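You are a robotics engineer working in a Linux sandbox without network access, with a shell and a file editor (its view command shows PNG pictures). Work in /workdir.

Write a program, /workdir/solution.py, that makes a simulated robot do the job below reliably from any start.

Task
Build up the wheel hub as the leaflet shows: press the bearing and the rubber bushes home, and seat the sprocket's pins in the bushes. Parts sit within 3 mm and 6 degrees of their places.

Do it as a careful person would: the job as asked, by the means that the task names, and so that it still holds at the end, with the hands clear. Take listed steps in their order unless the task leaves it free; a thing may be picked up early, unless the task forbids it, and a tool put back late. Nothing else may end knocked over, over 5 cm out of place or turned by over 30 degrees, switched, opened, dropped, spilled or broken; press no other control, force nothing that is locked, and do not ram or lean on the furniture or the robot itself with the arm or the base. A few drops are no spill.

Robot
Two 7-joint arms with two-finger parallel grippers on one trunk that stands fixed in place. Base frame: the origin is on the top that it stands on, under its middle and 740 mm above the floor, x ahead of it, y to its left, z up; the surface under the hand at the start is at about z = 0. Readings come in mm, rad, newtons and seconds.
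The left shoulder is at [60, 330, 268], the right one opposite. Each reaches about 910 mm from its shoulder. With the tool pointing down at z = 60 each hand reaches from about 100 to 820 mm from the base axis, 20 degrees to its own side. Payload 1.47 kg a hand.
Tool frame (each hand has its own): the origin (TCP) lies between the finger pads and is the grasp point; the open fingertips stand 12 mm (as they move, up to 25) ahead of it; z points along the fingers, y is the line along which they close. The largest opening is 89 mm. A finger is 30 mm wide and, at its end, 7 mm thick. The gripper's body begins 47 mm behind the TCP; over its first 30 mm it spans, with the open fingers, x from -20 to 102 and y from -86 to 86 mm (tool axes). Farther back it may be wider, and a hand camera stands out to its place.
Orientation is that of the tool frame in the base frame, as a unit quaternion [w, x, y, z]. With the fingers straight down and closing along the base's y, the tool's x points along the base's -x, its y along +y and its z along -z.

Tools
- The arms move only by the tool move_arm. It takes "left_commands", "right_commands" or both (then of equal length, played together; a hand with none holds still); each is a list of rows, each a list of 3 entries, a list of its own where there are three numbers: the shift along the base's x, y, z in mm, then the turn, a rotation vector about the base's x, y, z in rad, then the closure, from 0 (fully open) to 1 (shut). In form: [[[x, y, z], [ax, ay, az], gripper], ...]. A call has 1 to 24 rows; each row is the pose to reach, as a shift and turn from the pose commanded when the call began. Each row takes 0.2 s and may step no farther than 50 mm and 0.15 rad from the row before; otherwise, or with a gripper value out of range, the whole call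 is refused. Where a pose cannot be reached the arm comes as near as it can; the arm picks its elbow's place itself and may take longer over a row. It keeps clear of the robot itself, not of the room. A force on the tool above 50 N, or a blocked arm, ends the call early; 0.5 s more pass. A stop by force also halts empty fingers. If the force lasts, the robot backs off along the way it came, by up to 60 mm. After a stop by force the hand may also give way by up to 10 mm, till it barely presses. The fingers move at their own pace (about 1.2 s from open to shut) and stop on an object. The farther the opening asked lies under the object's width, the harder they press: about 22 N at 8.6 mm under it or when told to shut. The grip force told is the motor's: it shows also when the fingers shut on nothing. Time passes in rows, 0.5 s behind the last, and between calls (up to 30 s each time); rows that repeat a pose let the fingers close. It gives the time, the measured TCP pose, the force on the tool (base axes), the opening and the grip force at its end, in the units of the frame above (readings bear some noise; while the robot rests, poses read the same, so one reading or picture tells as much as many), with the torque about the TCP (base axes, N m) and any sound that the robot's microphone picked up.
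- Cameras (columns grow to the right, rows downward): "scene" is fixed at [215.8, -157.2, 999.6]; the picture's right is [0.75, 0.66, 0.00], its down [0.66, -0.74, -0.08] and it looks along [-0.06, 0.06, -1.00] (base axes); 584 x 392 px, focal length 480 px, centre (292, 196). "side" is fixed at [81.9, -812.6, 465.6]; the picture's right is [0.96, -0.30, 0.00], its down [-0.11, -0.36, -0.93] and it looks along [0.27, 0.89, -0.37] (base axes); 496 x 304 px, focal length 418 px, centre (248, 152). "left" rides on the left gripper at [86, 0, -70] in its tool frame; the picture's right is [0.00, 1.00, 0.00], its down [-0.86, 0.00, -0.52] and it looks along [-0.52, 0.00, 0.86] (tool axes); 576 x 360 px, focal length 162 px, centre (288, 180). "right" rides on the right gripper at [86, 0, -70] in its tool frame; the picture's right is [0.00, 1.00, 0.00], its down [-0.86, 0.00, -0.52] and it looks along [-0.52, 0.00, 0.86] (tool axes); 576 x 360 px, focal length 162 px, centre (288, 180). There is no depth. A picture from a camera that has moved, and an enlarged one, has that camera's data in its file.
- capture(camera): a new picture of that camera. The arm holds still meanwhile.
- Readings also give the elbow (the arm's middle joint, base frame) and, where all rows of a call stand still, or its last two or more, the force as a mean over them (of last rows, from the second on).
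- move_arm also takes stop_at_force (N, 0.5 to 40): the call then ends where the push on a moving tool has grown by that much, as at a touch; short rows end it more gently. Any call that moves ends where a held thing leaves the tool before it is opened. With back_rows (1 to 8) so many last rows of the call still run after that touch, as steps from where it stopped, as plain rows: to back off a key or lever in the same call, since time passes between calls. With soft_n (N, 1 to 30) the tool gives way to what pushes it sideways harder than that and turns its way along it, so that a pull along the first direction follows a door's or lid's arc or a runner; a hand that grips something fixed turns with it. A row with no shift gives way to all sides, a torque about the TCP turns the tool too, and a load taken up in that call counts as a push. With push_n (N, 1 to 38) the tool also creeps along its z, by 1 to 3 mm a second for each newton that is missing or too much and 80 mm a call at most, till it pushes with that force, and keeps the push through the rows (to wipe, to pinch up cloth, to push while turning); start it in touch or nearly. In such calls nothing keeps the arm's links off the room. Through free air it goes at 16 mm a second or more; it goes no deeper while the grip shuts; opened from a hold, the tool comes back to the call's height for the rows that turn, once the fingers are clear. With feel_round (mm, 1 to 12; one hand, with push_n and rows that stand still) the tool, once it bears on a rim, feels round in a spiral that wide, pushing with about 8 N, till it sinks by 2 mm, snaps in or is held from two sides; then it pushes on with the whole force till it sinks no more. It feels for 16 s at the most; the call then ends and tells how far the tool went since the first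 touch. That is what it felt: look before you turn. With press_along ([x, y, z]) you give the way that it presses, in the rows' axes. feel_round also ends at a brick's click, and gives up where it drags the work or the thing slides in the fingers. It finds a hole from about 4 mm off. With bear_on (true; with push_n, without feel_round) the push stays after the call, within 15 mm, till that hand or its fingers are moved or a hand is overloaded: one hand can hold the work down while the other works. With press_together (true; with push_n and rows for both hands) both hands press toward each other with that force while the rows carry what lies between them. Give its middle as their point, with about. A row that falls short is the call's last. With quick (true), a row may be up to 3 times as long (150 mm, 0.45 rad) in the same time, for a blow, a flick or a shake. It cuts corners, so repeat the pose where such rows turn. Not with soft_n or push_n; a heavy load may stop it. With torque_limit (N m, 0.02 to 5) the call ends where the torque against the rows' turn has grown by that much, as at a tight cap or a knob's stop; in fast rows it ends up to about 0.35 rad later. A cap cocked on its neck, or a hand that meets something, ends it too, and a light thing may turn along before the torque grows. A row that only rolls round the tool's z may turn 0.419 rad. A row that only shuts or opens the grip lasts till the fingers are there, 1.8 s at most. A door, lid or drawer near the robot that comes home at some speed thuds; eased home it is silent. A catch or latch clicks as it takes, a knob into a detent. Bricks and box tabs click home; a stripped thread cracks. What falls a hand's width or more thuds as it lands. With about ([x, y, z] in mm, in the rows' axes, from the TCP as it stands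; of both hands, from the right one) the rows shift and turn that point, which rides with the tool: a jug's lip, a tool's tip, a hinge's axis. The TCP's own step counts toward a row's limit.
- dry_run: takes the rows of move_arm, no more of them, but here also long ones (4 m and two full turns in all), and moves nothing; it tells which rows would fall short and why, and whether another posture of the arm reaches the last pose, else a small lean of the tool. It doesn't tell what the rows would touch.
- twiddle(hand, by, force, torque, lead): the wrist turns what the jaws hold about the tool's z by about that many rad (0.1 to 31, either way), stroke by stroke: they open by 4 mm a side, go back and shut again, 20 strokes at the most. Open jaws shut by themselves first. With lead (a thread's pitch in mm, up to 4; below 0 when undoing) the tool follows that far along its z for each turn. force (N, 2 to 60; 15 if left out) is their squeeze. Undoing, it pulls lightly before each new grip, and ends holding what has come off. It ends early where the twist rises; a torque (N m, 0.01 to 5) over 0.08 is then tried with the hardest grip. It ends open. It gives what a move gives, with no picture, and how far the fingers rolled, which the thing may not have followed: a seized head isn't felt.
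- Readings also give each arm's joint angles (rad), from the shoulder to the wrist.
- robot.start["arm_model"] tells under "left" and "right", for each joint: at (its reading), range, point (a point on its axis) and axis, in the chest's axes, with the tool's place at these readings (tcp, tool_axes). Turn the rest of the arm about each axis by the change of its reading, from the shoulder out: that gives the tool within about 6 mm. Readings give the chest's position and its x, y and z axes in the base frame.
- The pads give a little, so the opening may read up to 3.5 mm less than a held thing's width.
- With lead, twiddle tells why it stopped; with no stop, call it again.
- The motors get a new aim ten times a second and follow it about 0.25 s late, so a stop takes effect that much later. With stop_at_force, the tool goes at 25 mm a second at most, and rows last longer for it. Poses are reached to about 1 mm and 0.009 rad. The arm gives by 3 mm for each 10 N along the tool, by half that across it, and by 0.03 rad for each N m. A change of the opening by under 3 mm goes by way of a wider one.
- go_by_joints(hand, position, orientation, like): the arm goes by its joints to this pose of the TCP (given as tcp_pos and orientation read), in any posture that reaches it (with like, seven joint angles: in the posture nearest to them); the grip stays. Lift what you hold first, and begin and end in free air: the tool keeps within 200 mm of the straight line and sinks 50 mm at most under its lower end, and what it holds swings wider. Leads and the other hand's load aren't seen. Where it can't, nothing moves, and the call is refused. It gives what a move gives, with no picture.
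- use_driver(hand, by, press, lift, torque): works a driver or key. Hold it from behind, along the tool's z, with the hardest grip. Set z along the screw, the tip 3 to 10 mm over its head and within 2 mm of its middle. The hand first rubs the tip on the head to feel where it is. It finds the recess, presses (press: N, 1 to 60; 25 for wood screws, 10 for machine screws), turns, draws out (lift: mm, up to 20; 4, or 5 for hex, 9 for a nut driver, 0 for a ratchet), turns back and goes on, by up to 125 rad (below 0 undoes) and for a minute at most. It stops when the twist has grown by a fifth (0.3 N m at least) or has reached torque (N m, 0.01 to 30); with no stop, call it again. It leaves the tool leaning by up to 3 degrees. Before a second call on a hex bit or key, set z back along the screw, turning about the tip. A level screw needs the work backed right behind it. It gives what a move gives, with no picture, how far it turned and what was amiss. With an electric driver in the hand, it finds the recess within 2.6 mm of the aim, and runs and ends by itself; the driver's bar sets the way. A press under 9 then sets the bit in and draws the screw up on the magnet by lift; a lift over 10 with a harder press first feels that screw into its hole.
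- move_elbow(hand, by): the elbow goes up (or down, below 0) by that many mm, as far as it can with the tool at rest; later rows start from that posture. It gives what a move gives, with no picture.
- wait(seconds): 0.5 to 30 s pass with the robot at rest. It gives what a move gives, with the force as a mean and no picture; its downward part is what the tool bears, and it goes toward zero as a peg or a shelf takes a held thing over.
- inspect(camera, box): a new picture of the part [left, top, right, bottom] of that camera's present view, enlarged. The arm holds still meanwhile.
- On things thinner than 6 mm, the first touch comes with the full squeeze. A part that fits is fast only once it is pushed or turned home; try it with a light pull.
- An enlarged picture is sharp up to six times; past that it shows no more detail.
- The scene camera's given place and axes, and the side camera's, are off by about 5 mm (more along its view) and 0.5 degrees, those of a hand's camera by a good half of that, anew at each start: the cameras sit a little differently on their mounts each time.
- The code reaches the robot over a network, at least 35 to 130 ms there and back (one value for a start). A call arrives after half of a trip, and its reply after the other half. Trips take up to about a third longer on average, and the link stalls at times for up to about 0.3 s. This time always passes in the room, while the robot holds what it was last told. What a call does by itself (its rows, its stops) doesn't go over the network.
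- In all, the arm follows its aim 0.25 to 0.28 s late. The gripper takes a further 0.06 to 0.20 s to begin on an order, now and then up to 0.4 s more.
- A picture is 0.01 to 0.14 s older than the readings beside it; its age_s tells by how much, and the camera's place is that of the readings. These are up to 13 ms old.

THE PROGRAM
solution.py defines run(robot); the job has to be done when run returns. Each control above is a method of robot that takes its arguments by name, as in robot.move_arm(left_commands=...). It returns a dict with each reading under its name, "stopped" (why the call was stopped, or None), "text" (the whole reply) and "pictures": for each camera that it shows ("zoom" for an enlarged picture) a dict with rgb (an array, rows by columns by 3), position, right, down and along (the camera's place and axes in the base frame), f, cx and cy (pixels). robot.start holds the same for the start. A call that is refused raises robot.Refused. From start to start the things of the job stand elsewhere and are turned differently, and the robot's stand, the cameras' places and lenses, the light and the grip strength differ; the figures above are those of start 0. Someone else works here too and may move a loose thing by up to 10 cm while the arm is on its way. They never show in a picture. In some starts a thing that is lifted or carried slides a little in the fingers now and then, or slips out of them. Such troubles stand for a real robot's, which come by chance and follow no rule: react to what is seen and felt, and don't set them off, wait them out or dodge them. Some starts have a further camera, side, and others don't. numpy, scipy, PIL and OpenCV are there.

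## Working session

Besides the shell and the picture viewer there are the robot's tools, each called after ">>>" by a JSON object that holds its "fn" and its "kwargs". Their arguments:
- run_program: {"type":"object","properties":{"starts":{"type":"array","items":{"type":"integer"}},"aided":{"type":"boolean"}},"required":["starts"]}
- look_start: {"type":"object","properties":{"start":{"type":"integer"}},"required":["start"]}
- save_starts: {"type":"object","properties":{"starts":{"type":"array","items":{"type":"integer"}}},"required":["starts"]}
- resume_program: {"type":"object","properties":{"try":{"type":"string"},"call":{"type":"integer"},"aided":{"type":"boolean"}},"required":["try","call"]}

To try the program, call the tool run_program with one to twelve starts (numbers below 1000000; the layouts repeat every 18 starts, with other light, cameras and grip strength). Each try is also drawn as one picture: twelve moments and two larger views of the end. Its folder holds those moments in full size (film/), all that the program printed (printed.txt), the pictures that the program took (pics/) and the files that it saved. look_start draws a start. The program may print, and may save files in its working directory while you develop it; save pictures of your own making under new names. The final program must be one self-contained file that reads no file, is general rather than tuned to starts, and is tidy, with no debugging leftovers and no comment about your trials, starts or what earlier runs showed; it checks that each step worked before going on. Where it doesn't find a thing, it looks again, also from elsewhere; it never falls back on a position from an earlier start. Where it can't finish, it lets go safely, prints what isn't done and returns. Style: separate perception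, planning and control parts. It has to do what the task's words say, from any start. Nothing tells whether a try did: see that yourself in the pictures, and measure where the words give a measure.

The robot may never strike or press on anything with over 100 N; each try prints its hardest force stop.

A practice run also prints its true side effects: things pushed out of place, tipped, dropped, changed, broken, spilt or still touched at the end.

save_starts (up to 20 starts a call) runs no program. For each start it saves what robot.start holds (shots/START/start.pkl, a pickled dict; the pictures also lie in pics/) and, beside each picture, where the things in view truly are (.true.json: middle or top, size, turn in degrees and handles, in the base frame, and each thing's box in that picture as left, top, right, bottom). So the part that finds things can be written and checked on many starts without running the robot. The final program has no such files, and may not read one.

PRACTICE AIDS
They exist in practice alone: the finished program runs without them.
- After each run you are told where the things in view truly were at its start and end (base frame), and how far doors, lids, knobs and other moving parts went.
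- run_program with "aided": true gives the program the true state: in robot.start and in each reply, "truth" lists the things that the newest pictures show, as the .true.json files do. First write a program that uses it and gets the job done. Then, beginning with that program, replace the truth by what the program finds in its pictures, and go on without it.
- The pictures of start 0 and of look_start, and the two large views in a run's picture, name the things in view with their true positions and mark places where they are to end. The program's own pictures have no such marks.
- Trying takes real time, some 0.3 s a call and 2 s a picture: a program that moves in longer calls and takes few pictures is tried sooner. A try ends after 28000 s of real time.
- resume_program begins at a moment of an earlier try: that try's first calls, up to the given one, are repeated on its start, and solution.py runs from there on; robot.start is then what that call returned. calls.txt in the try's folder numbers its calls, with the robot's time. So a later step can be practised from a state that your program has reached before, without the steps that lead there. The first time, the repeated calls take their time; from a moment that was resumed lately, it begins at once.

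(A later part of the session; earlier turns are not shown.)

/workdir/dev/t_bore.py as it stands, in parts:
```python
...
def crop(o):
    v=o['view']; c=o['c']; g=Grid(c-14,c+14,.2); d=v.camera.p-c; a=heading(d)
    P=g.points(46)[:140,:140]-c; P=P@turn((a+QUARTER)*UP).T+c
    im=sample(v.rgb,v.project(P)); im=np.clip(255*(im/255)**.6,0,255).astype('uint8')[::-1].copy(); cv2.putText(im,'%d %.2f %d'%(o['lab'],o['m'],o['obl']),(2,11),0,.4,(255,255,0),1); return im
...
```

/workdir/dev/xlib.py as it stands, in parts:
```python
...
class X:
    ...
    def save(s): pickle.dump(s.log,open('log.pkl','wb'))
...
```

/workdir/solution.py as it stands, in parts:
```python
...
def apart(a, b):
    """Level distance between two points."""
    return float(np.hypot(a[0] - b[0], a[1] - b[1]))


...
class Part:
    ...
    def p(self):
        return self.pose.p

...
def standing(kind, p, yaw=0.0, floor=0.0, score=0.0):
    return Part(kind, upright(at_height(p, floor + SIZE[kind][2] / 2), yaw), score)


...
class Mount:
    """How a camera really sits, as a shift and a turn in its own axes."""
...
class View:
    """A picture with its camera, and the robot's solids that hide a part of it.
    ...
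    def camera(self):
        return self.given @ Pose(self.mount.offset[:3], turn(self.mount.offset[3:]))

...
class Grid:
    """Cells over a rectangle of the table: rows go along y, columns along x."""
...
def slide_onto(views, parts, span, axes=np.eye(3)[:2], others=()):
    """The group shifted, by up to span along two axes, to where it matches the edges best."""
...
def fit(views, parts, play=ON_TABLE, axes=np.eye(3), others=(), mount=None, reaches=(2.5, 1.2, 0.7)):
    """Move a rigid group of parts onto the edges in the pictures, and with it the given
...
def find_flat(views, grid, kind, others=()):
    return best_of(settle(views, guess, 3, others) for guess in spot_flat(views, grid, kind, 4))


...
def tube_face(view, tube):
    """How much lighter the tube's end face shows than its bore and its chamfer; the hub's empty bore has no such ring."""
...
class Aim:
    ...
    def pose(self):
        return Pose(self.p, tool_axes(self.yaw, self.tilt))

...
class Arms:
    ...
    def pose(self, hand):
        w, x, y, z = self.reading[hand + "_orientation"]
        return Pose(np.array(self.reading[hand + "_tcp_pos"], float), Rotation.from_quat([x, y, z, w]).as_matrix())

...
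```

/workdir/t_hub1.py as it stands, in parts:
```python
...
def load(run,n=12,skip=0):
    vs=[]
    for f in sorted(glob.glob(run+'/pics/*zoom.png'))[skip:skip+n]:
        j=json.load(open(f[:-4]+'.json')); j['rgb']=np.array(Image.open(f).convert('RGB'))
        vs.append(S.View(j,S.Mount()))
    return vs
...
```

>>> {"fn": "run_program", "kwargs": {"starts": [200,201,202,203,204,205,206,207,208,209,210,211]}}

```text
start 200: the program ran to its end; ended at 377 s after 267 calls; force stops 0; side effects: none; picture: runs/027_start200/film.png
truly, at the start (base frame, mm): wheel hub middle [227.0, -54.0, 28.0], turned -115.0 degrees; spacer tube middle [107.0, 179.0, 17.0], turned 160.0 degrees; sprocket middle [198.0, -255.0, 21.0], turned 65.0 degrees; wheel bearing middle [307.0, 121.0, 5.0], turned 61.0 degrees; rubber bush middle [246.0, 240.0, 11.0], turned 87.0 degrees; rubber bush middle [235.0, 145.0, 11.0], turned 73.0 degrees; rubber bush middle [297.0, 68.0, 11.0], turned -31.0 degrees; rubber bush middle [238.0, 82.0, 11.0], turned -75.0 degrees; wheel hub leaflet middle [554.0, -24.0, 133.0], turned -92.0 degrees; rusty spring middle [415.0, 285.0, 59.0], turned -90.0 degrees; blue shroud middle [330.0, 285.0, 39.0], turned -90.0 degrees; new spring middle [385.0, 370.0, 59.0], turned -90.0 degrees; brass float middle [235.0, -415.0, 18.0], turned -90.0 degrees; carburettor leaflet middle [464.0, -540.0, 133.0], turned -90.0 degrees; top eye middle [245.0, 300.0, 21.0], turned -90.0 degrees; spring guide middle [310.0, 370.0, 9.0], turned -90.0 degrees
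truly, at the end (base frame, mm): wheel hub middle [228.0, -54.0, 28.0], turned -115.0 degrees; spacer tube middle [228.0, -54.0, 29.0], turned 165.0 degrees; sprocket middle [228.0, -54.0, 68.0], turned 65.0 degrees; wheel bearing middle [228.0, -54.0, 51.0], turned 60.0 degrees; rubber bush middle [241.0, -90.0, 51.0], turned 82.0 degrees; rubber bush middle [192.0, -67.0, 51.0], turned 79.0 degrees; rubber bush middle [263.0, -41.0, 51.0], turned -31.0 degrees; rubber bush middle [215.0, -19.0, 51.0], turned -78.0 degrees; wheel hub leaflet middle [554.0, -24.0, 133.0], turned -92.0 degrees; scrap tray middle [325.0, 645.0, 15.0], turned -90.0 degrees; new spring middle [385.0, 370.0, 59.0], turned -90.0 degrees
The hub is built up.

start 201: the program ran to its end; ended at 399 s after 279 calls; force stops 0; side effects: none; picture: runs/027_start201/film.png
truly, at the start (base frame, mm): wheel hub middle [304.0, -90.0, 28.0], turned -67.0 degrees; spacer tube middle [211.0, 57.0, 17.0], turned 176.0 degrees; sprocket middle [227.0, -279.0, 21.0], turned 125.0 degrees; wheel bearing middle [262.0, 110.0, 5.0], turned 76.0 degrees; rubber bush middle [133.0, 80.0, 11.0], turned 66.0 degrees; rubber bush middle [175.0, -48.0, 11.0], turned 63.0 degrees; rubber bush middle [94.0, 233.0, 11.0], turned -139.0 degrees; rubber bush middle [393.0, 147.0, 11.0], turned 98.0 degrees; wheel hub leaflet middle [566.0, -26.0, 133.0], turned -88.0 degrees; rusty spring middle [415.0, 285.0, 59.0], turned -90.0 degrees; blue shroud middle [330.0, 285.0, 39.0], turned -90.0 degrees; new spring middle [385.0, 370.0, 59.0], turned -90.0 degrees; top eye middle [245.0, 300.0, 21.0], turned -90.0 degrees; spring guide middle [310.0, 370.0, 9.0], turned -90.0 degrees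; brass float middle [235.0, -415.0, 18.0], turned -90.0 degrees; float chamber lid middle [150.0, -415.0, 17.0], turned -90.0 degrees
truly, at the end (base frame, mm): wheel hub middle [304.0, -90.0, 28.0], turned -67.0 degrees; spacer tube middle [304.0, -90.0, 29.0], turned 171.0 degrees; sprocket middle [303.0, -91.0, 68.0], turned 113.0 degrees; wheel bearing middle [304.0, -90.0, 51.0], turned 143.0 degrees; rubber bush middle [269.0, -76.0, 51.0], turned 62.0 degrees; rubber bush middle [318.0, -55.0, 51.0], turned 61.0 degrees; rubber bush middle [339.0, -105.0, 51.0], turned 156.0 degrees; rubber bush middle [290.0, -126.0, 51.0], turned 101.0 degrees; wheel hub leaflet middle [566.0, -26.0, 133.0], turned -88.0 degrees; scrap tray middle [325.0, 645.0, 15.0], turned -90.0 degrees; new spring middle [385.0, 370.0, 59.0], turned -90.0 degrees
Setback: the bearing didn't go in
The hub is built up.

start 202: the program ran to its end; ended at 368 s after 248 calls; force stops 0; side effects: none; picture: runs/027_start202/film.png
truly, at the start (base frame, mm): wheel hub middle [221.0, -19.0, 28.0], turned 172.0 degrees; spacer tube middle [262.0, 156.0, 17.0], turned 92.0 degrees; sprocket middle [212.0, -285.0, 21.0], turned -81.0 degrees; wheel bearing middle [192.0, 126.0, 5.0], turned 19.0 degrees; rubber bush middle [248.0, 206.0, 11.0], turned -110.0 degrees; rubber bush middle [228.0, -147.0, 11.0], turned -45.0 degrees; rubber bush middle [138.0, 160.0, 11.0], turned -96.0 degrees; rubber bush middle [349.0, -5.0, 11.0], turned 26.0 degrees; rusty spring middle [415.0, 285.0, 59.0], turned -90.0 degrees; blue shroud middle [330.0, 285.0, 39.0], turned -90.0 degrees; new spring middle [385.0, 370.0, 59.0], turned -90.0 degrees; wheel hub leaflet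 middle [552.0, 6.0, 133.0], turned -78.0 degrees; top eye middle [245.0, 300.0, 21.0], turned -90.0 degrees; spring guide middle [310.0, 370.0, 9.0], turned -90.0 degrees; new bump stop middle [245.0, 380.0, 10.0], turned -90.0 degrees; damper leaflet middle [584.0, 485.0, 133.0], turned -90.0 degrees
truly, at the end (base frame, mm): wheel hub middle [221.0, -19.0, 28.0], turned 173.0 degrees; spacer tube middle [221.0, -19.0, 29.0], turned 98.0 degrees; sprocket middle [221.0, -20.0, 68.0], turned -97.0 degrees; wheel bearing middle [221.0, -19.0, 51.0], turned 16.0 degrees; rubber bush middle [190.0, -42.0, 51.0], turned -114.0 degrees; rubber bush middle [197.0, 11.0, 51.0], turned -42.0 degrees; rubber bush middle [244.0, -49.0, 51.0], turned -114.0 degrees; rubber bush middle [251.0, 4.0, 51.0], turned 21.0 degrees; wheel hub leaflet middle [552.0, 6.0, 133.0], turned -78.0 degrees; scrap tray middle [325.0, 645.0, 15.0], turned -90.0 degrees; blue shroud middle [330.0, 285.0, 39.0], turned -90.0 degrees; new spring middle [385.0, 370.0, 59.0], turned -90.0 degrees
The hub is built up.

start 203: the program ran to its end; ended at 537 s after 304 calls; force stops 0; side effects: none; picture: runs/027_start203/film.png
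truly, at the start (base frame, mm): wheel hub middle [307.0, 32.0, 28.0], turned 25.0 degrees; spacer tube middle [423.0, 165.0, 17.0], turned -90.0 degrees; sprocket middle [309.0, -203.0, 21.0], turned 75.0 degrees; wheel bearing middle [148.0, -87.0, 5.0], turned -114.0 degrees; rubber bush middle [100.0, 21.0, 11.0], turned 24.0 degrees; rubber bush middle [151.0, -25.0, 11.0], turned -3.0 degrees; rubber bush middle [126.0, -143.0, 11.0], turned -60.0 degrees; rubber bush middle [396.0, 217.0, 11.0], turned 125.0 degrees; carburettor leaflet middle [464.0, -540.0, 133.0], turned -90.0 degrees; wheel hub leaflet middle [534.0, -74.0, 133.0], turned -89.0 degrees; brass float middle [235.0, -415.0, 18.0], turned -90.0 degrees; rusty spring middle [415.0, 285.0, 59.0], turned -90.0 degrees; carburettor body middle [209.0, -540.0, 38.0], turned -90.0 degrees; float chamber lid middle [150.0, -415.0, 17.0], turned -90.0 degrees; blue shroud middle [330.0, 285.0, 39.0], turned -90.0 degrees; new spring middle [385.0, 370.0, 59.0], turned -90.0 degrees
truly, at the end (base frame, mm): wheel hub middle [307.0, 32.0, 28.0], turned 25.0 degrees; spacer tube middle [308.0, 33.0, 29.0], turned -101.0 degrees; sprocket middle [307.0, 33.0, 68.0], turned 115.0 degrees; wheel bearing middle [307.0, 32.0, 51.0], turned -117.0 degrees; rubber bush middle [343.0, 20.0, 51.0], turned -30.0 degrees; rubber bush middle [320.0, 68.0, 51.0], turned -8.0 degrees; rubber bush middle [272.0, 45.0, 51.0], turned -60.0 degrees; rubber bush middle [295.0, -3.0, 51.0], turned 124.0 degrees; wheel hub leaflet middle [534.0, -74.0, 133.0], turned -89.0 degrees; blue shroud middle [330.0, 285.0, 39.0], turned -90.0 degrees; rusty spring middle [415.0, 285.0, 59.0], turned -90.0 degrees; top eye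 middle [245.0, 300.0, 21.0], turned -90.0 degrees; scrap tray middle [325.0, 645.0, 15.0], turned -90.0 degrees; new spring middle [385.0, 370.0, 59.0], turned -90.0 degrees
Setback: the bush slipped out of the left hand
Setback: the sprocket slipped out of the right hand
The hub is built up.

start 204: the program ran to its end; ended at 432 s after 282 calls; force stops 0; side effects: none; picture: runs/027_start204/film.png
truly, at the start (base frame, mm): wheel hub middle [303.0, -66.0, 28.0], turned 78.0 degrees; spacer tube middle [137.0, 77.0, 17.0], turned -50.0 degrees; sprocket middle [223.0, -266.0, 21.0], turned 45.0 degrees; wheel bearing middle [136.0, -48.0, 5.0], turned -4.0 degrees; rubber bush middle [130.0, -106.0, 11.0], turned 129.0 degrees; rubber bush middle [286.0, 53.0, 11.0], turned -25.0 degrees; rubber bush middle [263.0, 147.0, 11.0], turned -100.0 degrees; rubber bush middle [197.0, 69.0, 11.0], turned 115.0 degrees; carburettor body middle [209.0, -590.0, 38.0], turned -90.0 degrees; carburettor leaflet middle [464.0, -590.0, 133.0], turned -90.0 degrees; brass float middle [235.0, -465.0, 18.0], turned -90.0 degrees; float chamber lid middle [150.0, -465.0, 17.0], turned -90.0 degrees; dome nut middle [70.0, -530.0, 8.0], turned -90.0 degrees; rusty spring middle [415.0, 235.0, 59.0], turned -90.0 degrees; blue shroud middle [330.0, 235.0, 39.0], turned -90.0 degrees; wheel hub leaflet middle [559.0, -45.0, 133.0], turned -82.0 degrees
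truly, at the end (base frame, mm): wheel hub middle [303.0, -66.0, 28.0], turned 78.0 degrees; spacer tube middle [303.0, -66.0, 29.0], turned -50.0 degrees; sprocket middle [303.0, -66.0, 68.0], turned 78.0 degrees; wheel bearing middle [303.0, -66.0, 51.0], turned 52.0 degrees; rubber bush middle [335.0, -45.0, 51.0], turned 129.0 degrees; rubber bush middle [283.0, -34.0, 51.0], turned -30.0 degrees; rubber bush middle [324.0, -98.0, 51.0], turned -104.0 degrees; rubber bush middle [271.0, -87.0, 51.0], turned 118.0 degrees; wheel hub leaflet middle [559.0, -45.0, 133.0], turned -82.0 degrees; scrap tray middle [325.0, 595.0, 15.0], turned -90.0 degrees; blue shroud middle [330.0, 235.0, 39.0], turned -90.0 degrees; rusty spring middle [415.0, 235.0, 59.0], turned -90.0 degrees; top eye middle [245.0, 250.0, 21.0], turned -90.0 degrees
Setback: the bearing slipped out of the right hand
The hub is built up.

start 205: the program ran to its end; ended at 454 s after 309 calls; force stops 0; side effects: none; picture: runs/027_start205/film.png
truly, at the start (base frame, mm): wheel hub middle [285.0, 25.0, 28.0], turned -19.0 degrees; spacer tube middle [79.0, 19.0, 17.0], turned 21.0 degrees; sprocket middle [242.0, -276.0, 21.0], turned 9.0 degrees; wheel bearing middle [284.0, 184.0, 5.0], turned 126.0 degrees; rubber bush middle [285.0, -120.0, 11.0], turned 142.0 degrees; rubber bush middle [184.0, -126.0, 11.0], turned -106.0 degrees; rubber bush middle [168.0, 37.0, 11.0], turned -78.0 degrees; rubber bush middle [82.0, 143.0, 11.0], turned 50.0 degrees; carburettor leaflet middle [464.0, -540.0, 133.0], turned -90.0 degrees; wheel hub leaflet middle [573.0, -63.0, 133.0], turned -88.0 degrees; rusty spring middle [415.0, 285.0, 59.0], turned -90.0 degrees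; blue shroud middle [330.0, 285.0, 39.0], turned -90.0 degrees; brass float middle [235.0, -415.0, 18.0], turned -90.0 degrees; new spring middle [385.0, 370.0, 59.0], turned -90.0 degrees; top eye middle [245.0, 300.0, 21.0], turned -90.0 degrees; carburettor body middle [209.0, -540.0, 38.0], turned -90.0 degrees
truly, at the end (base frame, mm): wheel hub middle [285.0, 25.0, 28.0], turned -19.0 degrees; spacer tube middle [285.0, 25.0, 29.0], turned -2.0 degrees; sprocket middle [286.0, 25.0, 68.0], turned -19.0 degrees; wheel bearing middle [285.0, 25.0, 51.0], turned 123.0 degrees; rubber bush middle [319.0, 41.0, 51.0], turned 141.0 degrees; rubber bush middle [268.0, 59.0, 51.0], turned -113.0 degrees; rubber bush middle [301.0, -10.0, 51.0], turned -76.0 degrees; rubber bush middle [251.0, 8.0, 51.0], turned 54.0 degrees; wheel hub leaflet middle [573.0, -63.0, 133.0], turned -88.0 degrees; blue shroud middle [330.0, 285.0, 39.0], turned -90.0 degrees; rusty spring middle [415.0, 285.0, 59.0], turned -90.0 degrees; scrap tray middle [325.0, 645.0, 15.0], turned -90.0 degrees; top eye middle [245.0, 300.0, 21.0], turned -90.0 degrees; new spring middle [385.0, 370.0, 59.0], turned -90.0 degrees
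The hub is built up.

start 206: the program ran to its end; ended at 414 s after 268 calls; force stops 0; side effects: none; picture: runs/027_start206/film.png
truly, at the start (base frame, mm): wheel hub middle [145.0, -62.0, 28.0], turned 23.0 degrees; spacer tube middle [269.0, 47.0, 17.0], turned -142.0 degrees; sprocket middle [239.0, -247.0, 21.0], turned -141.0 degrees; wheel bearing middle [164.0, 177.0, 5.0], turned 160.0 degrees; rubber bush middle [379.0, 226.0, 11.0], turned 38.0 degrees; rubber bush middle [216.0, 149.0, 11.0], turned -3.0 degrees; rubber bush middle [172.0, 67.0, 11.0], turned 115.0 degrees; rubber bush middle [326.0, -119.0, 11.0], turned 75.0 degrees; rusty spring middle [415.0, 285.0, 59.0], turned -90.0 degrees; wheel hub leaflet middle [563.0, 5.0, 133.0], turned -104.0 degrees; blue shroud middle [330.0, 285.0, 39.0], turned -90.0 degrees; new spring middle [385.0, 370.0, 59.0], turned -90.0 degrees; top eye middle [245.0, 300.0, 21.0], turned -90.0 degrees; spring guide middle [310.0, 370.0, 9.0], turned -90.0 degrees; brass float middle [235.0, -415.0, 18.0], turned -90.0 degrees; carburettor leaflet middle [464.0, -540.0, 133.0], turned -90.0 degrees
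truly, at the end (base frame, mm): wheel hub middle [121.0, -139.0, 28.0], turned 19.0 degrees; spacer tube middle [121.0, -140.0, 29.0], turned -101.0 degrees; sprocket middle [121.0, -139.0, 68.0], turned -161.0 degrees; wheel bearing middle [121.0, -139.0, 51.0], turned 164.0 degrees; rubber bush middle [138.0, -105.0, 51.0], turned 80.0 degrees; rubber bush middle [87.0, -122.0, 51.0], turned -4.0 degrees; rubber bush middle [156.0, -156.0, 51.0], turned 114.0 degrees; rubber bush middle [105.0, -173.0, 51.0], turned 103.0 degrees; scrap tray middle [325.0, 645.0, 15.0], turned -90.0 degrees; float chamber lid middle [150.0, -415.0, 17.0], turned -90.0 degrees; new spring middle [385.0, 370.0, 59.0], turned -90.0 degrees; brass float middle [235.0, -415.0, 18.0], turned -90.0 degrees
The hub is built up.

start 207: the program ran to its end; ended at 348 s after 240 calls; force stops 0; side effects: none; picture: runs/027_start207/film.png
truly, at the start (base frame, mm): wheel hub middle [194.0, -9.0, 28.0], turned 175.0 degrees; spacer tube middle [139.0, 168.0, 17.0], turned 20.0 degrees; sprocket middle [200.0, -254.0, 21.0], turned -5.0 degrees; wheel bearing middle [377.0, 33.0, 5.0], turned -174.0 degrees; rubber bush middle [332.0, -116.0, 11.0], turned -77.0 degrees; rubber bush middle [345.0, -58.0, 11.0], turned 55.0 degrees; rubber bush middle [377.0, 99.0, 11.0], turned 159.0 degrees; rubber bush middle [86.0, 92.0, 11.0], turned 138.0 degrees; rusty spring middle [415.0, 285.0, 59.0], turned -90.0 degrees; wheel hub leaflet middle [571.0, -58.0, 133.0], turned -77.0 degrees; blue shroud middle [330.0, 285.0, 39.0], turned -90.0 degrees; new spring middle [385.0, 370.0, 59.0], turned -90.0 degrees; top eye middle [245.0, 300.0, 21.0], turned -90.0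 degrees; carburettor leaflet middle [464.0, -540.0, 133.0], turned -90.0 degrees; brass float middle [235.0, -415.0, 18.0], turned -90.0 degrees; spring guide middle [310.0, 370.0, 9.0], turned -90.0 degrees
truly, at the end (base frame, mm): wheel hub middle [194.0, -9.0, 28.0], turned 175.0 degrees; spacer tube middle [194.0, -9.0, 29.0], turned 24.0 degrees; sprocket middle [194.0, -9.0, 68.0], turned -6.0 degrees; wheel bearing middle [194.0, -9.0, 51.0], turned -175.0 degrees; rubber bush middle [219.0, -38.0, 51.0], turned -48.0 degrees; rubber bush middle [224.0, 15.0, 51.0], turned 59.0 degrees; rubber bush middle [165.0, -33.0, 51.0], turned 155.0 degrees; rubber bush middle [170.0, 20.0, 51.0], turned 135.0 degrees; scrap tray middle [325.0, 645.0, 15.0], turned -90.0 degrees; new spring middle [385.0, 370.0, 59.0], turned -90.0 degrees; blue shroud middle [330.0, 285.0, 39.0], turned -90.0 degrees; top eye middle [245.0, 300.0, 21.0], turned -90.0 degrees
The hub is built up.

start 208: the program ran to its end; ended at 392 s after 275 calls; force stops 0; side effects: none; picture: runs/027_start208/film.png
truly, at the start (base frame, mm): wheel hub middle [232.0, -188.0, 28.0], turned -96.0 degrees; spacer tube middle [326.0, 24.0, 17.0], turned 88.0 degrees; sprocket middle [254.0, -347.0, 21.0], turned -173.0 degrees; wheel bearing middle [3.0, -92.0, 5.0], turned -116.0 degrees; rubber bush middle [107.0, -188.0, 11.0], turned 120.0 degrees; rubber bush middle [192.0, 99.0, 11.0], turned 4.0 degrees; rubber bush middle [44.0, -159.0, 11.0], turned -91.0 degrees; rubber bush middle [90.0, -112.0, 11.0], turned 180.0 degrees; rusty spring middle [365.0, 135.0, 59.0], turned -90.0 degrees; wheel hub leaflet middle [456.0, -227.0, 133.0], turned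 -92.0 degrees; blue shroud middle [280.0, 135.0, 39.0], turned -90.0 degrees; carburettor leaflet middle [414.0, -690.0, 133.0], turned -90.0 degrees; new spring middle [335.0, 220.0, 59.0], turned -90.0 degrees; top eye middle [195.0, 150.0, 21.0], turned -90.0 degrees; brass float middle [185.0, -565.0, 18.0], turned -90.0 degrees; spring guide middle [260.0, 220.0, 9.0], turned -90.0 degrees
truly, at the end (base frame, mm): wheel hub middle [232.0, -188.0, 28.0], turned -96.0 degrees; spacer tube middle [233.0, -188.0, 29.0], turned 74.0 degrees; sprocket middle [233.0, -188.0, 68.0], turned 173.0 degrees; wheel bearing middle [232.0, -188.0, 51.0], turned -114.0 degrees; rubber bush middle [209.0, -159.0, 51.0], turned 116.0 degrees; rubber bush middle [262.0, -164.0, 51.0], turned 1.0 degrees; rubber bush middle [203.0, -212.0, 51.0], turned -95.0 degrees; rubber bush middle [256.0, -218.0, 51.0], turned 171.0 degrees; wheel hub leaflet middle [456.0, -227.0, 133.0], turned -92.0 degrees; reed valve middle [335.0, 735.0, 31.0], turned -90.0 degrees; scrap tray middle [275.0, 495.0, 15.0], turned -90.0 degrees; blue shroud middle [280.0, 135.0, 39.0], turned -90.0 degrees
The hub is built up.

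start 209: the program ran to its end; ended at 363 s after 261 calls; force stops 0; side effects: none; picture: runs/027_start209/film.png
truly, at the start (base frame, mm): wheel hub middle [275.0, -45.0, 28.0], turned -90.0 degrees; spacer tube middle [185.0, -14.0, 17.0], turned -12.0 degrees; sprocket middle [254.0, -208.0, 21.0], turned -100.0 degrees; wheel bearing middle [288.0, 54.0, 5.0], turned -180.0 degrees; rubber bush middle [354.0, -153.0, 11.0], turned -166.0 degrees; rubber bush middle [198.0, 112.0, 11.0], turned 73.0 degrees; rubber bush middle [53.0, 85.0, 11.0], turned -64.0 degrees; rubber bush middle [119.0, 62.0, 11.0], turned 145.0 degrees; wheel hub leaflet middle [550.0, 19.0, 133.0], turned -91.0 degrees; rusty spring middle [415.0, 285.0, 59.0], turned -90.0 degrees; blue shroud middle [330.0, 285.0, 39.0], turned -90.0 degrees; brass float middle [235.0, -415.0, 18.0], turned -90.0 degrees; carburettor leaflet middle [464.0, -540.0, 133.0], turned -90.0 degrees; float chamber lid middle [150.0, -415.0, 17.0], turned -90.0 degrees; new spring middle [385.0, 370.0, 59.0], turned -90.0 degrees; top eye middle [245.0, 300.0, 21.0], turned -90.0 degrees
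truly, at the end (base frame, mm): wheel hub middle [275.0, -45.0, 28.0], turned -90.0 degrees; spacer tube middle [275.0, -45.0, 29.0], turned -4.0 degrees; sprocket middle [275.0, -45.0, 68.0], turned -91.0 degrees; wheel bearing middle [275.0, -45.0, 51.0], turned 180.0 degrees; rubber bush middle [248.0, -72.0, 51.0], turned -164.0 degrees; rubber bush middle [248.0, -17.0, 51.0], turned 58.0 degrees; rubber bush middle [302.0, -18.0, 51.0], turned -65.0 degrees; rubber bush middle [302.0, -72.0, 51.0], turned 143.0 degrees; wheel hub leaflet middle [550.0, 19.0, 133.0], turned -91.0 degrees; scrap tray middle [325.0, 645.0, 15.0], turned -90.0 degrees; new spring middle [385.0, 370.0, 59.0], turned -90.0 degrees; blue shroud middle [330.0, 285.0, 39.0], turned -90.0 degrees
Setback: the right hand didn't get to its place
The hub is built up.

start 210: the program ran to its end; ended at 516 s after 318 calls; force stops 0; side effects: none; picture: runs/027_start210/film.png
truly, at the start (base frame, mm): wheel hub middle [264.0, -24.0, 28.0], turned -93.0 degrees; spacer tube middle [186.0, -170.0, 17.0], turned 123.0 degrees; sprocket middle [301.0, -218.0, 21.0], turned -38.0 degrees; wheel bearing middle [143.0, -70.0, 5.0], turned 151.0 degrees; rubber bush middle [105.0, 12.0, 11.0], turned 49.0 degrees; rubber bush middle [276.0, 176.0, 11.0], turned -2.0 degrees; rubber bush middle [366.0, 138.0, 11.0], turned 89.0 degrees; rubber bush middle [359.0, 17.0, 11.0], turned -88.0 degrees; wheel hub leaflet middle [530.0, -42.0, 133.0], turned -85.0 degrees; rusty spring middle [415.0, 285.0, 59.0], turned -90.0 degrees; blue shroud middle [330.0, 285.0, 39.0], turned -90.0 degrees; new spring middle [385.0, 370.0, 59.0], turned -90.0 degrees; brass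 float middle [235.0, -415.0, 18.0], turned -90.0 degrees; top eye middle [245.0, 300.0, 21.0], turned -90.0 degrees; carburettor leaflet middle [464.0, -540.0, 133.0], turned -90.0 degrees; spring guide middle [310.0, 370.0, 9.0], turned -90.0 degrees
truly, at the end (base frame, mm): wheel hub middle [264.0, -23.0, 28.0], turned -93.0 degrees; spacer tube middle [264.0, -23.0, 29.0], turned 121.0 degrees; sprocket middle [265.0, -24.0, 68.0], turned -3.0 degrees; wheel bearing middle [264.0, -23.0, 51.0], turned 150.0 degrees; rubber bush middle [289.0, -52.0, 51.0], turned 51.0 degrees; rubber bush middle [238.0, 5.0, 51.0], turned 4.0 degrees; rubber bush middle [236.0, -49.0, 51.0], turned 97.0 degrees; rubber bush middle [292.0, 2.0, 51.0], turned -83.0 degrees; wheel hub leaflet middle [530.0, -42.0, 133.0], turned -85.0 degrees; scrap tray middle [325.0, 645.0, 15.0], turned -90.0 degrees; blue shroud middle [330.0, 285.0, 39.0], turned -90.0 degrees; new spring middle [385.0, 370.0, 59.0], turned -90.0 degrees; rusty spring middle [415.0, 285.0, 59.0], turned -90.0 degrees
Setback: the fingers didn't close on the tube
The hub is built up.

start 211: the program ran to its end; ended at 487 s after 299 calls; force stops 0; side effects: none; picture: runs/027_start211/film.png
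truly, at the start (base frame, mm): wheel hub middle [244.0, -161.0, 28.0], turned -96.0 degrees; spacer tube middle [204.0, -4.0, 17.0], turned 52.0 degrees; sprocket middle [261.0, -387.0, 21.0], turned 159.0 degrees; wheel bearing middle [357.0, 75.0, 5.0], turned 113.0 degrees; rubber bush middle [265.0, 54.0, 11.0], turned -153.0 degrees; rubber bush middle [368.0, -138.0, 11.0], turned -15.0 degrees; rubber bush middle [20.0, -88.0, 11.0], turned 26.0 degrees; rubber bush middle [136.0, 42.0, 11.0], turned -82.0 degrees; wheel hub leaflet middle [568.0, -152.0, 133.0], turned -91.0 degrees; carburettor leaflet middle [464.0, -640.0, 133.0], turned -90.0 degrees; rusty spring middle [415.0, 185.0, 59.0], turned -90.0 degrees; brass float middle [235.0, -515.0, 18.0], turned -90.0 degrees; blue shroud middle [330.0, 185.0, 39.0], turned -90.0 degrees; carburettor body middle [209.0, -640.0, 38.0], turned -90.0 degrees; new spring middle [385.0, 270.0, 59.0], turned -90.0 degrees; top eye middle [245.0, 200.0, 21.0], turned -90.0 degrees
truly, at the end (base frame, mm): wheel hub middle [244.0, -161.0, 28.0], turned -96.0 degrees; spacer tube middle [244.0, -162.0, 29.0], turned 57.0 degrees; sprocket middle [244.0, -161.0, 68.0], turned 174.0 degrees; wheel bearing middle [244.0, -161.0, 51.0], turned -157.0 degrees; rubber bush middle [220.0, -132.0, 51.0], turned -161.0 degrees; rubber bush middle [268.0, -191.0, 51.0], turned -12.0 degrees; rubber bush middle [274.0, -138.0, 51.0], turned 21.0 degrees; rubber bush middle [214.0, -185.0, 51.0], turned -82.0 degrees; wheel hub leaflet middle [568.0, -152.0, 133.0], turned -91.0 degrees; scrap tray middle [325.0, 545.0, 15.0], turned -90.0 degrees
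Setback: the bearing slipped out of the right hand
The hub is built up.
```

View /workdir/runs/027_start206/film.png

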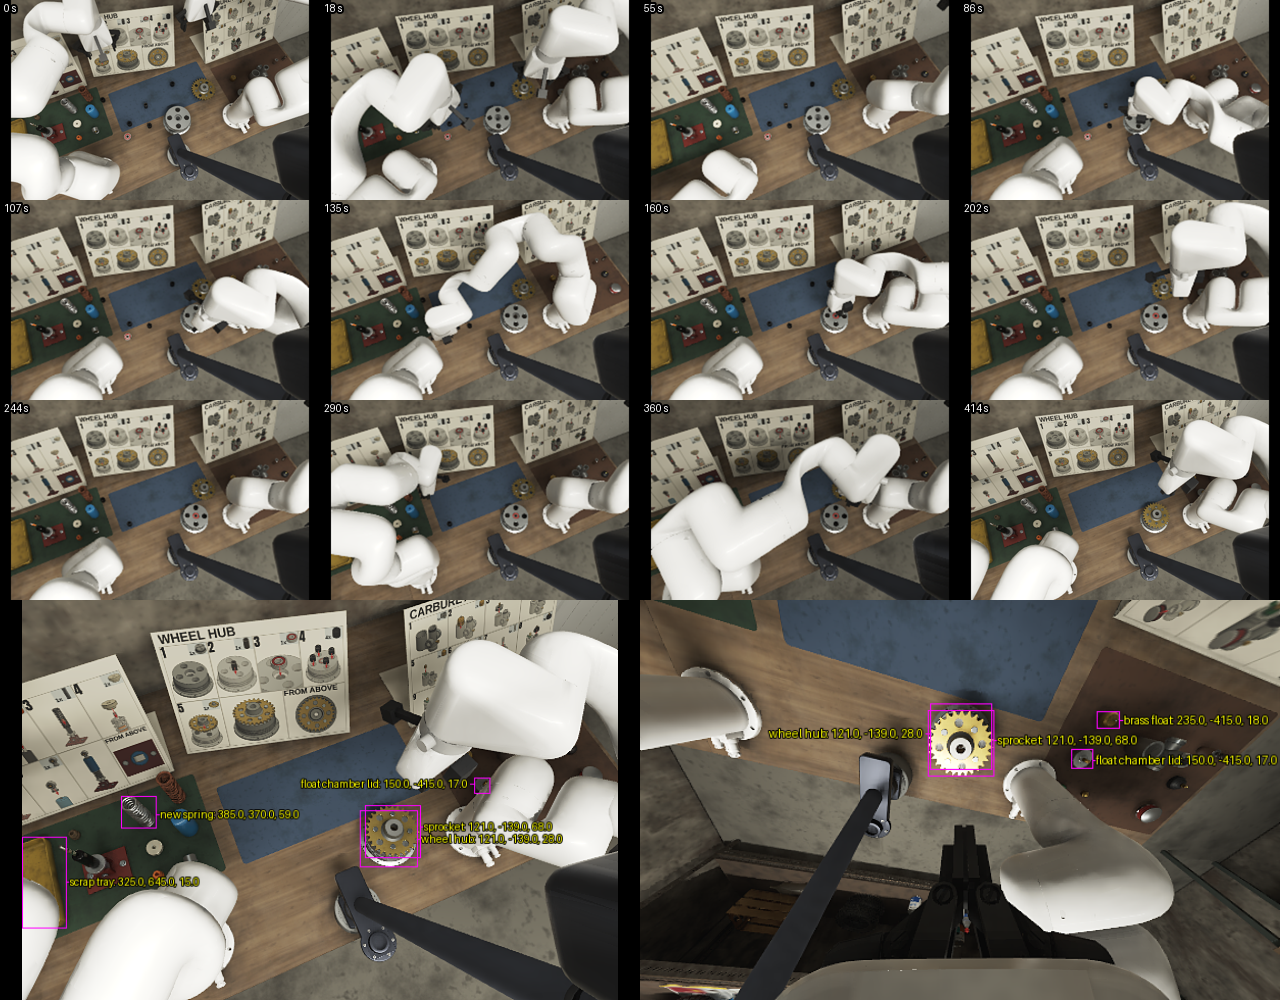

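```bash
cd /workdir; python3 - <<'EOF'
import glob,json,numpy as np
from PIL import Image
import solution as S
G=S.Grid((40,-240),(240,40),2.0)
for f in sorted(glob.glob('runs/027_start206/pics/*zoom.png'))[6:40]:
    j=json.load(open(f[:-4]+'.json')); j['rgb']=np.array(Image.open(f).convert('RGB'))
    v=S.View(j,S.Mount()); h=S.find_flat([v],G,'hub')
    print(f[-12:-9],np.round(j['position']).astype(int).tolist(), (h.p[:2].round().tolist(),round(h.score,2)) if h else '-',end=' | ')
EOF
```

```text
024 [74, 101, 410] ([142.0, -59.0], 0.95) | 025 [75, -129, 410] ([146.0, -61.0], 0.89) | 027 [125, 101, 411] ([142.0, -59.0], 0.96) | 028 [125, -131, 409] ([146.0, -61.0], 0.89) | 030 [123, 152, 410] ([142.0, -59.0], 0.95) | 031 [123, -180, 409] ([146.0, -61.0], 0.91) | 037 [77, -58, 211] ([143.0, -59.0], 0.96) | 039 [159, -121, 210] ([143.0, -63.0], 0.94) | 042 [200, -26, 210] ([147.0, -61.0], 0.92) | 050 [78, -61, 209] ([147.0, -59.0], 0.75) | 053 [161, 1, 210] ([146.0, -65.0], 0.79) | 055 [202, -95, 209] ([141.0, -63.0], 0.8) | 059 [342, 3, 166] - | 069 [220, -106, 200] ([118.0, -141.0], 0.87) | 071 [201, -96, 285] ([119.0, -142.0], 0.88) | 074 [122, -68, 329] ([121.0, -142.0], 0.88) | 077 [206, -116, 201] ([119.0, -143.0], 0.58) | 078 [206, -116, 201] - | 086 [206, -116, 152] - | 089 [206, -116, 191] ([119.0, -143.0], 0.67) | 093 [249, 178, 149] - | 102 [208, -139, 183] ([119.0, -142.0], 0.48) | 103 [208, -139, 183] - | 108 [208, -140, 151] - | 109 [208, -140, 151] - | 112 [208, -140, 191] ([118.0, -142.0], 0.71) | 122 [217, -142, 178] ([118.0, -142.0], 0.68) | 125 [418, -64, 136] - | 134 [154, -88, 171] ([123.0, -143.0], 0.6) | 135 [154, -88, 171] - | 142 [154, -87, 134] - | 145 [154, -87, 174] - | 154 [151, -92, 184] - | 163 [213, -5, 157] - | 
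```

>>> {"fn": "run_program", "kwargs": {"starts": [212,213,214,215,216,217]}}

```text
start 212: the program ran to its end; ended at 569 s after 349 calls; force stops 0; side effects: none; picture: runs/028_start212/film.png
truly, at the start (base frame, mm): wheel hub middle [188.0, -21.0, 28.0], turned -87.0 degrees; spacer tube middle [86.0, 41.0, 17.0], turned -101.0 degrees; sprocket middle [228.0, -228.0, 21.0], turned 44.0 degrees; wheel bearing middle [354.0, -40.0, 5.0], turned -156.0 degrees; rubber bush middle [193.0, 178.0, 11.0], turned 75.0 degrees; rubber bush middle [165.0, 94.0, 11.0], turned -124.0 degrees; rubber bush middle [355.0, -165.0, 11.0], turned -21.0 degrees; rubber bush middle [301.0, 36.0, 11.0], turned 121.0 degrees; wheel hub leaflet middle [553.0, -44.0, 133.0], turned -92.0 degrees; rusty spring middle [415.0, 285.0, 59.0], turned -90.0 degrees; blue shroud middle [330.0, 285.0, 39.0], turned -90.0 degrees; brass float middle [235.0, -415.0, 18.0], turned -90.0 degrees; new spring middle [385.0, 370.0, 59.0], turned -90.0 degrees; carburettor leaflet middle [464.0, -540.0, 133.0], turned -90.0 degrees; top eye middle [245.0, 300.0, 21.0], turned -90.0 degrees; float chamber lid middle [150.0, -415.0, 17.0], turned -90.0 degrees
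truly, at the end (base frame, mm): 
Setback: the tube slipped out of the right hand
Setback: the bearing didn't go in
The hub is built up.

start 213: the program ran to its end; ended at 458 s after 294 calls; force stops 0; side effects: none; picture: runs/028_start213/film.png
truly, at the start (base frame, mm): wheel hub middle [266.0, -19.0, 28.0], turned -92.0 degrees; spacer tube middle [302.0, 199.0, 17.0], turned 160.0 degrees; sprocket middle [213.0, -222.0, 21.0], turned -145.0 degrees; wheel bearing middle [342.0, 146.0, 5.0], turned -76.0 degrees; rubber bush middle [84.0, 169.0, 11.0], turned 47.0 degrees; rubber bush middle [353.0, -127.0, 11.0], turned 148.0 degrees; rubber bush middle [281.0, 120.0, 11.0], turned 16.0 degrees; rubber bush middle [222.0, 104.0, 11.0], turned -134.0 degrees; rusty spring middle [415.0, 285.0, 59.0], turned -90.0 degrees; blue shroud middle [330.0, 285.0, 39.0], turned -90.0 degrees; new spring middle [385.0, 370.0, 59.0], turned -90.0 degrees; wheel hub leaflet middle [551.0, -17.0, 133.0], turned -98.0 degrees; top eye middle [245.0, 300.0, 21.0], turned -90.0 degrees; spring guide middle [310.0, 370.0, 9.0], turned -90.0 degrees; new bump stop middle [245.0, 380.0, 10.0], turned -90.0 degrees
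truly, at the end (base frame, mm): wheel hub middle [266.0, -19.0, 28.0], turned -92.0 degrees; spacer tube middle [266.0, -20.0, 29.0], turned 164.0 degrees; sprocket middle [266.0, -19.0, 68.0], turned -92.0 degrees; wheel bearing middle [266.0, -19.0, 51.0], turned -166.0 degrees; rubber bush middle [294.0, 6.0, 51.0], turned 42.0 degrees; rubber bush middle [241.0, 9.0, 51.0], turned 154.0 degrees; rubber bush middle [292.0, -47.0, 51.0], turned 21.0 degrees; rubber bush middle [238.0, -45.0, 51.0], turned -133.0 degrees; wheel hub leaflet middle [551.0, -17.0, 133.0], turned -98.0 degrees; scrap tray middle [325.0, 645.0, 15.0], turned -90.0 degrees; blue shroud middle [330.0, 285.0, 39.0], turned -90.0 degrees; rusty spring middle [415.0, 285.0, 59.0], turned -90.0 degrees; new spring middle [385.0, 370.0, 59.0], turned -90.0 degrees
Setback: the fingers didn't close on the bearing
The hub is built up.

start 214: the program ran to its end; ended at 423 s after 262 calls; force stops 0; side effects: none; picture: runs/028_start214/film.png
truly, at the start (base frame, mm): wheel hub middle [279.0, -53.0, 28.0], turned -176.0 degrees; spacer tube middle [419.0, 219.0, 17.0], turned -63.0 degrees; sprocket middle [210.0, -274.0, 21.0], turned -11.0 degrees; wheel bearing middle [323.0, -193.0, 5.0], turned 154.0 degrees; rubber bush middle [133.0, -112.0, 11.0], turned 35.0 degrees; rubber bush middle [229.0, 224.0, 11.0], turned 74.0 degrees; rubber bush middle [337.0, 82.0, 11.0], turned -24.0 degrees; rubber bush middle [215.0, 83.0, 11.0], turned 136.0 degrees; wheel hub leaflet middle [550.0, -29.0, 133.0], turned -93.0 degrees; rusty spring middle [415.0, 285.0, 59.0], turned -90.0 degrees; carburettor leaflet middle [464.0, -540.0, 133.0], turned -90.0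 degrees; brass float middle [235.0, -415.0, 18.0], turned -90.0 degrees; blue shroud middle [330.0, 285.0, 39.0], turned -90.0 degrees; float chamber lid middle [150.0, -415.0, 17.0], turned -90.0 degrees; new spring middle [385.0, 370.0, 59.0], turned -90.0 degrees; carburettor body middle [209.0, -540.0, 38.0], turned -90.0 degrees
truly, at the end (base frame, mm): wheel hub middle [279.0, -53.0, 28.0], turned -176.0 degrees; spacer tube middle [279.0, -53.0, 29.0], turned -51.0 degrees; sprocket middle [278.0, -53.0, 68.0], turned 3.0 degrees; wheel bearing middle [279.0, -53.0, 51.0], turned 155.0 degrees; rubber bush middle [254.0, -81.0, 51.0], turned 37.0 degrees; rubber bush middle [250.0, -28.0, 51.0], turned 72.0 degrees; rubber bush middle [307.0, -78.0, 51.0], turned -28.0 degrees; rubber bush middle [304.0, -24.0, 51.0], turned 149.0 degrees; wheel hub leaflet middle [550.0, -29.0, 133.0], turned -93.0 degrees; scrap tray middle [325.0, 645.0, 15.0], turned -90.0 degrees; new spring middle [385.0, 370.0, 59.0], turned -90.0 degrees
Setback: the fingers didn't close on the tube
The hub is built up.

start 215: the program ran to its end; ended at 483 s after 299 calls; force stops 0; side effects: none; picture: runs/028_start215/film.png
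truly, at the start (base frame, mm): wheel hub middle [299.0, 55.0, 28.0], turned -24.0 degrees; spacer tube middle [406.0, 195.0, 17.0], turned -91.0 degrees; sprocket middle [255.0, -213.0, 21.0], turned 50.0 degrees; wheel bearing middle [30.0, 132.0, 5.0], turned -32.0 degrees; rubber bush middle [195.0, 257.0, 11.0], turned -63.0 degrees; rubber bush middle [343.0, -67.0, 11.0], turned -61.0 degrees; rubber bush middle [355.0, 233.0, 11.0], turned 70.0 degrees; rubber bush middle [196.0, 173.0, 11.0], turned 163.0 degrees; wheel hub leaflet middle [565.0, 15.0, 133.0], turned -95.0 degrees; rusty spring middle [415.0, 285.0, 59.0], turned -90.0 degrees; blue shroud middle [330.0, 285.0, 39.0], turned -90.0 degrees; new spring middle [385.0, 370.0, 59.0], turned -90.0 degrees; top eye middle [245.0, 300.0, 21.0], turned -90.0 degrees; spring guide middle [310.0, 370.0, 9.0], turned -90.0 degrees; new bump stop middle [245.0, 380.0, 10.0], turned -90.0 degrees
truly, at the end (base frame, mm): wheel hub middle [299.0, 55.0, 28.0], turned -24.0 degrees; spacer tube middle [300.0, 55.0, 29.0], turned -90.0 degrees; sprocket middle [299.0, 55.0, 68.0], turned 66.0 degrees; wheel bearing middle [299.0, 55.0, 51.0], turned -32.0 degrees; rubber bush middle [335.0, 68.0, 51.0], turned -42.0 degrees; rubber bush middle [286.0, 90.0, 51.0], turned -60.0 degrees; rubber bush middle [313.0, 19.0, 51.0], turned 69.0 degrees; rubber bush middle [264.0, 41.0, 51.0], turned 157.0 degrees; wheel hub leaflet middle [565.0, 15.0, 133.0], turned -95.0 degrees; blue shroud middle [330.0, 285.0, 39.0], turned -90.0 degrees; rusty spring middle [415.0, 285.0, 59.0], turned -90.0 degrees; carburettor leaflet middle [464.0, -540.0, 133.0], turned -90.0 degrees; carburettor body middle [209.0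, -540.0, 38.0], turned -90.0 degrees; top eye middle [245.0, 300.0, 21.0], turned -90.0 degrees; new spring middle [385.0, 370.0, 59.0], turned -90.0 degrees; brass float middle [235.0, -415.0, 18.0], turned -90.0 degrees
Setback: the fingers didn't close on the bush
The hub is built up.

start 216: the program ran to its end; ended at 385 s after 254 calls; force stops 0; side effects: none; picture: runs/028_start216/film.png
truly, at the start (base frame, mm): wheel hub middle [279.0, -41.0, 28.0], turned 176.0 degrees; spacer tube middle [108.0, -96.0, 17.0], turned -124.0 degrees; sprocket middle [313.0, -244.0, 21.0], turned 10.0 degrees; wheel bearing middle [271.0, 196.0, 5.0], turned 150.0 degrees; rubber bush middle [245.0, 66.0, 11.0], turned 102.0 degrees; rubber bush middle [162.0, 37.0, 11.0], turned 110.0 degrees; rubber bush middle [155.0, -25.0, 11.0], turned 102.0 degrees; rubber bush middle [101.0, 85.0, 11.0], turned -36.0 degrees; wheel hub leaflet middle [519.0, 25.0, 133.0], turned -84.0 degrees; rusty spring middle [415.0, 285.0, 59.0], turned -90.0 degrees; blue shroud middle [330.0, 285.0, 39.0], turned -90.0 degrees; new spring middle [385.0, 370.0, 59.0], turned -90.0 degrees; top eye middle [245.0, 300.0, 21.0], turned -90.0 degrees; spring guide middle [310.0, 370.0, 9.0], turned -90.0 degrees; carburettor leaflet middle [464.0, -540.0, 133.0], turned -90.0 degrees; brass float middle [235.0, -415.0, 18.0], turned -90.0 degrees
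truly, at the end (base frame, mm): wheel hub middle [279.0, -41.0, 28.0], turned 176.0 degrees; spacer tube middle [279.0, -42.0, 29.0], turned -129.0 degrees; sprocket middle [280.0, -41.0, 68.0], turned -4.0 degrees; wheel bearing middle [279.0, -41.0, 51.0], turned 150.0 degrees; rubber bush middle [308.0, -16.0, 51.0], turned 106.0 degrees; rubber bush middle [254.0, -13.0, 51.0], turned 90.0 degrees; rubber bush middle [251.0, -67.0, 51.0], turned 99.0 degrees; rubber bush middle [304.0, -70.0, 51.0], turned -15.0 degrees; wheel hub leaflet middle [519.0, 25.0, 133.0], turned -84.0 degrees; scrap tray middle [325.0, 645.0, 15.0], turned -90.0 degrees; new spring middle [385.0, 370.0, 59.0], turned -90.0 degrees; blue shroud middle [330.0, 285.0, 39.0], turned -90.0 degrees
The hub is built up.

start 217: the program ran to its end; ended at 450 s after 285 calls; force stops 0; side effects: none; picture: runs/028_start217/film.png
truly, at the start (base frame, mm): wheel hub middle [217.0, -44.0, 28.0], turned 0.0 degrees; spacer tube middle [329.0, -105.0, 17.0], turned -128.0 degrees; sprocket middle [283.0, -230.0, 21.0], turned 26.0 degrees; wheel bearing middle [182.0, 162.0, 5.0], turned -153.0 degrees; rubber bush middle [113.0, 64.0, 11.0], turned 150.0 degrees; rubber bush middle [388.0, 98.0, 11.0], turned -42.0 degrees; rubber bush middle [400.0, 32.0, 11.0], turned -41.0 degrees; rubber bush middle [316.0, 36.0, 11.0], turned 123.0 degrees; wheel hub leaflet middle [567.0, 14.0, 133.0], turned -84.0 degrees; rusty spring middle [415.0, 285.0, 59.0], turned -90.0 degrees; blue shroud middle [330.0, 285.0, 39.0], turned -90.0 degrees; new spring middle [385.0, 370.0, 59.0], turned -90.0 degrees; top eye middle [245.0, 300.0, 21.0], turned -90.0 degrees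; brass float middle [235.0, -415.0, 18.0], turned -90.0 degrees; carburettor leaflet middle [464.0, -540.0, 133.0], turned -90.0 degrees; spring guide middle [310.0, 370.0, 9.0], turned -90.0 degrees
truly, at the end (base frame, mm): wheel hub middle [217.0, -44.0, 28.0], turned 0.0 degrees; spacer tube middle [217.0, -44.0, 29.0], turned -123.0 degrees; sprocket middle [216.0, -44.0, 68.0], turned 0.0 degrees; wheel bearing middle [217.0, -44.0, 51.0], turned -157.0 degrees; rubber bush middle [244.0, -17.0, 51.0], turned 156.0 degrees; rubber bush middle [243.0, -71.0, 51.0], turned -41.0 degrees; rubber bush middle [190.0, -71.0, 51.0], turned -40.0 degrees; rubber bush middle [190.0, -17.0, 51.0], turned 119.0 degrees; scrap tray middle [325.0, 645.0, 15.0], turned -90.0 degrees; wheel hub leaflet middle [567.0, 14.0, 133.0], turned -84.0 degrees; new spring middle [385.0, 370.0, 59.0], turned -90.0 degrees
Setback: the bearing isn't where it was
The hub is built up.
```

```bash
cd /workdir; cmp solution.py runs/028_start212/solution.py && cmp solution.py runs/027_start200/solution.py && echo same; python3 - <<'EOF'
from PIL import Image, ImageDraw
import glob,json,numpy as np
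import solution as S
fs=sorted(glob.glob('runs/028_start212/pics/*zoom.png'))
def view(f):
    j=json.load(open(f[:-4]+'.json')); j['rgb']=np.array(Image.open(f).convert('RGB')); return S.View(j,S.Mount())
hub=np.array([188,-21,56.])
near=[f for f in fs if S.apart(view(f).camera.p,hub)<130 and view(f).camera.p[2]<230]
tube=[f for f in near if S.tube_face(view(f),S.standing('tube',hub,floor=12))>0.17]
pick=tube[:2]+fs[-10:]
W=Image.new('RGB',(1280,1000))
for k,f in enumerate(pick):
    im=Image.open(f).convert('RGB').resize((320,200)); ImageDraw.Draw(im).text((3,3),f[-12:-9],fill=(255,255,0)); W.paste(im,(320*(k%4),200*(k//4)))
W.paste(Image.open('runs/028_start212/film.png').crop((0,600,1280,1000)),(0,600))
W.save('tmp/a.png')
v=view(fs[-1]); best=max((S.fit([v],S.slide_onto([v],[S.standing('sprocket',hub,y,floor=47)],5),(5,5,5,.1,.1,.1)) for y in np.radians(np.arange(0,90,3))),key=lambda p:p.score)
print(best.p.round(1),np.degrees(best.pose.lean).round(1),np.degrees(best.pose.yaw).round(1),round(best.score,2))
EOF
cat runs/02[78]_*/printed.txt | sort | uniq -c; grep -l slipped runs/02[78]_*/printed.txt | wc -l
```

```text
same
[188.9 -16.5  74.7] 0.0 47.6 0.8
      2 Setback: the bearing didn't go in
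      1 Setback: the bearing isn't where it was
      2 Setback: the bearing slipped out of the right hand
      1 Setback: the bush slipped out of the left hand
      1 Setback: the fingers didn't close on the bearing
      1 Setback: the fingers didn't close on the bush
      2 Setback: the fingers didn't close on the tube
      1 Setback: the right hand didn't get to its place
      1 Setback: the sprocket slipped out of the right hand
      1 Setback: the tube slipped out of the right hand
     18 The hub is built up.
4
```

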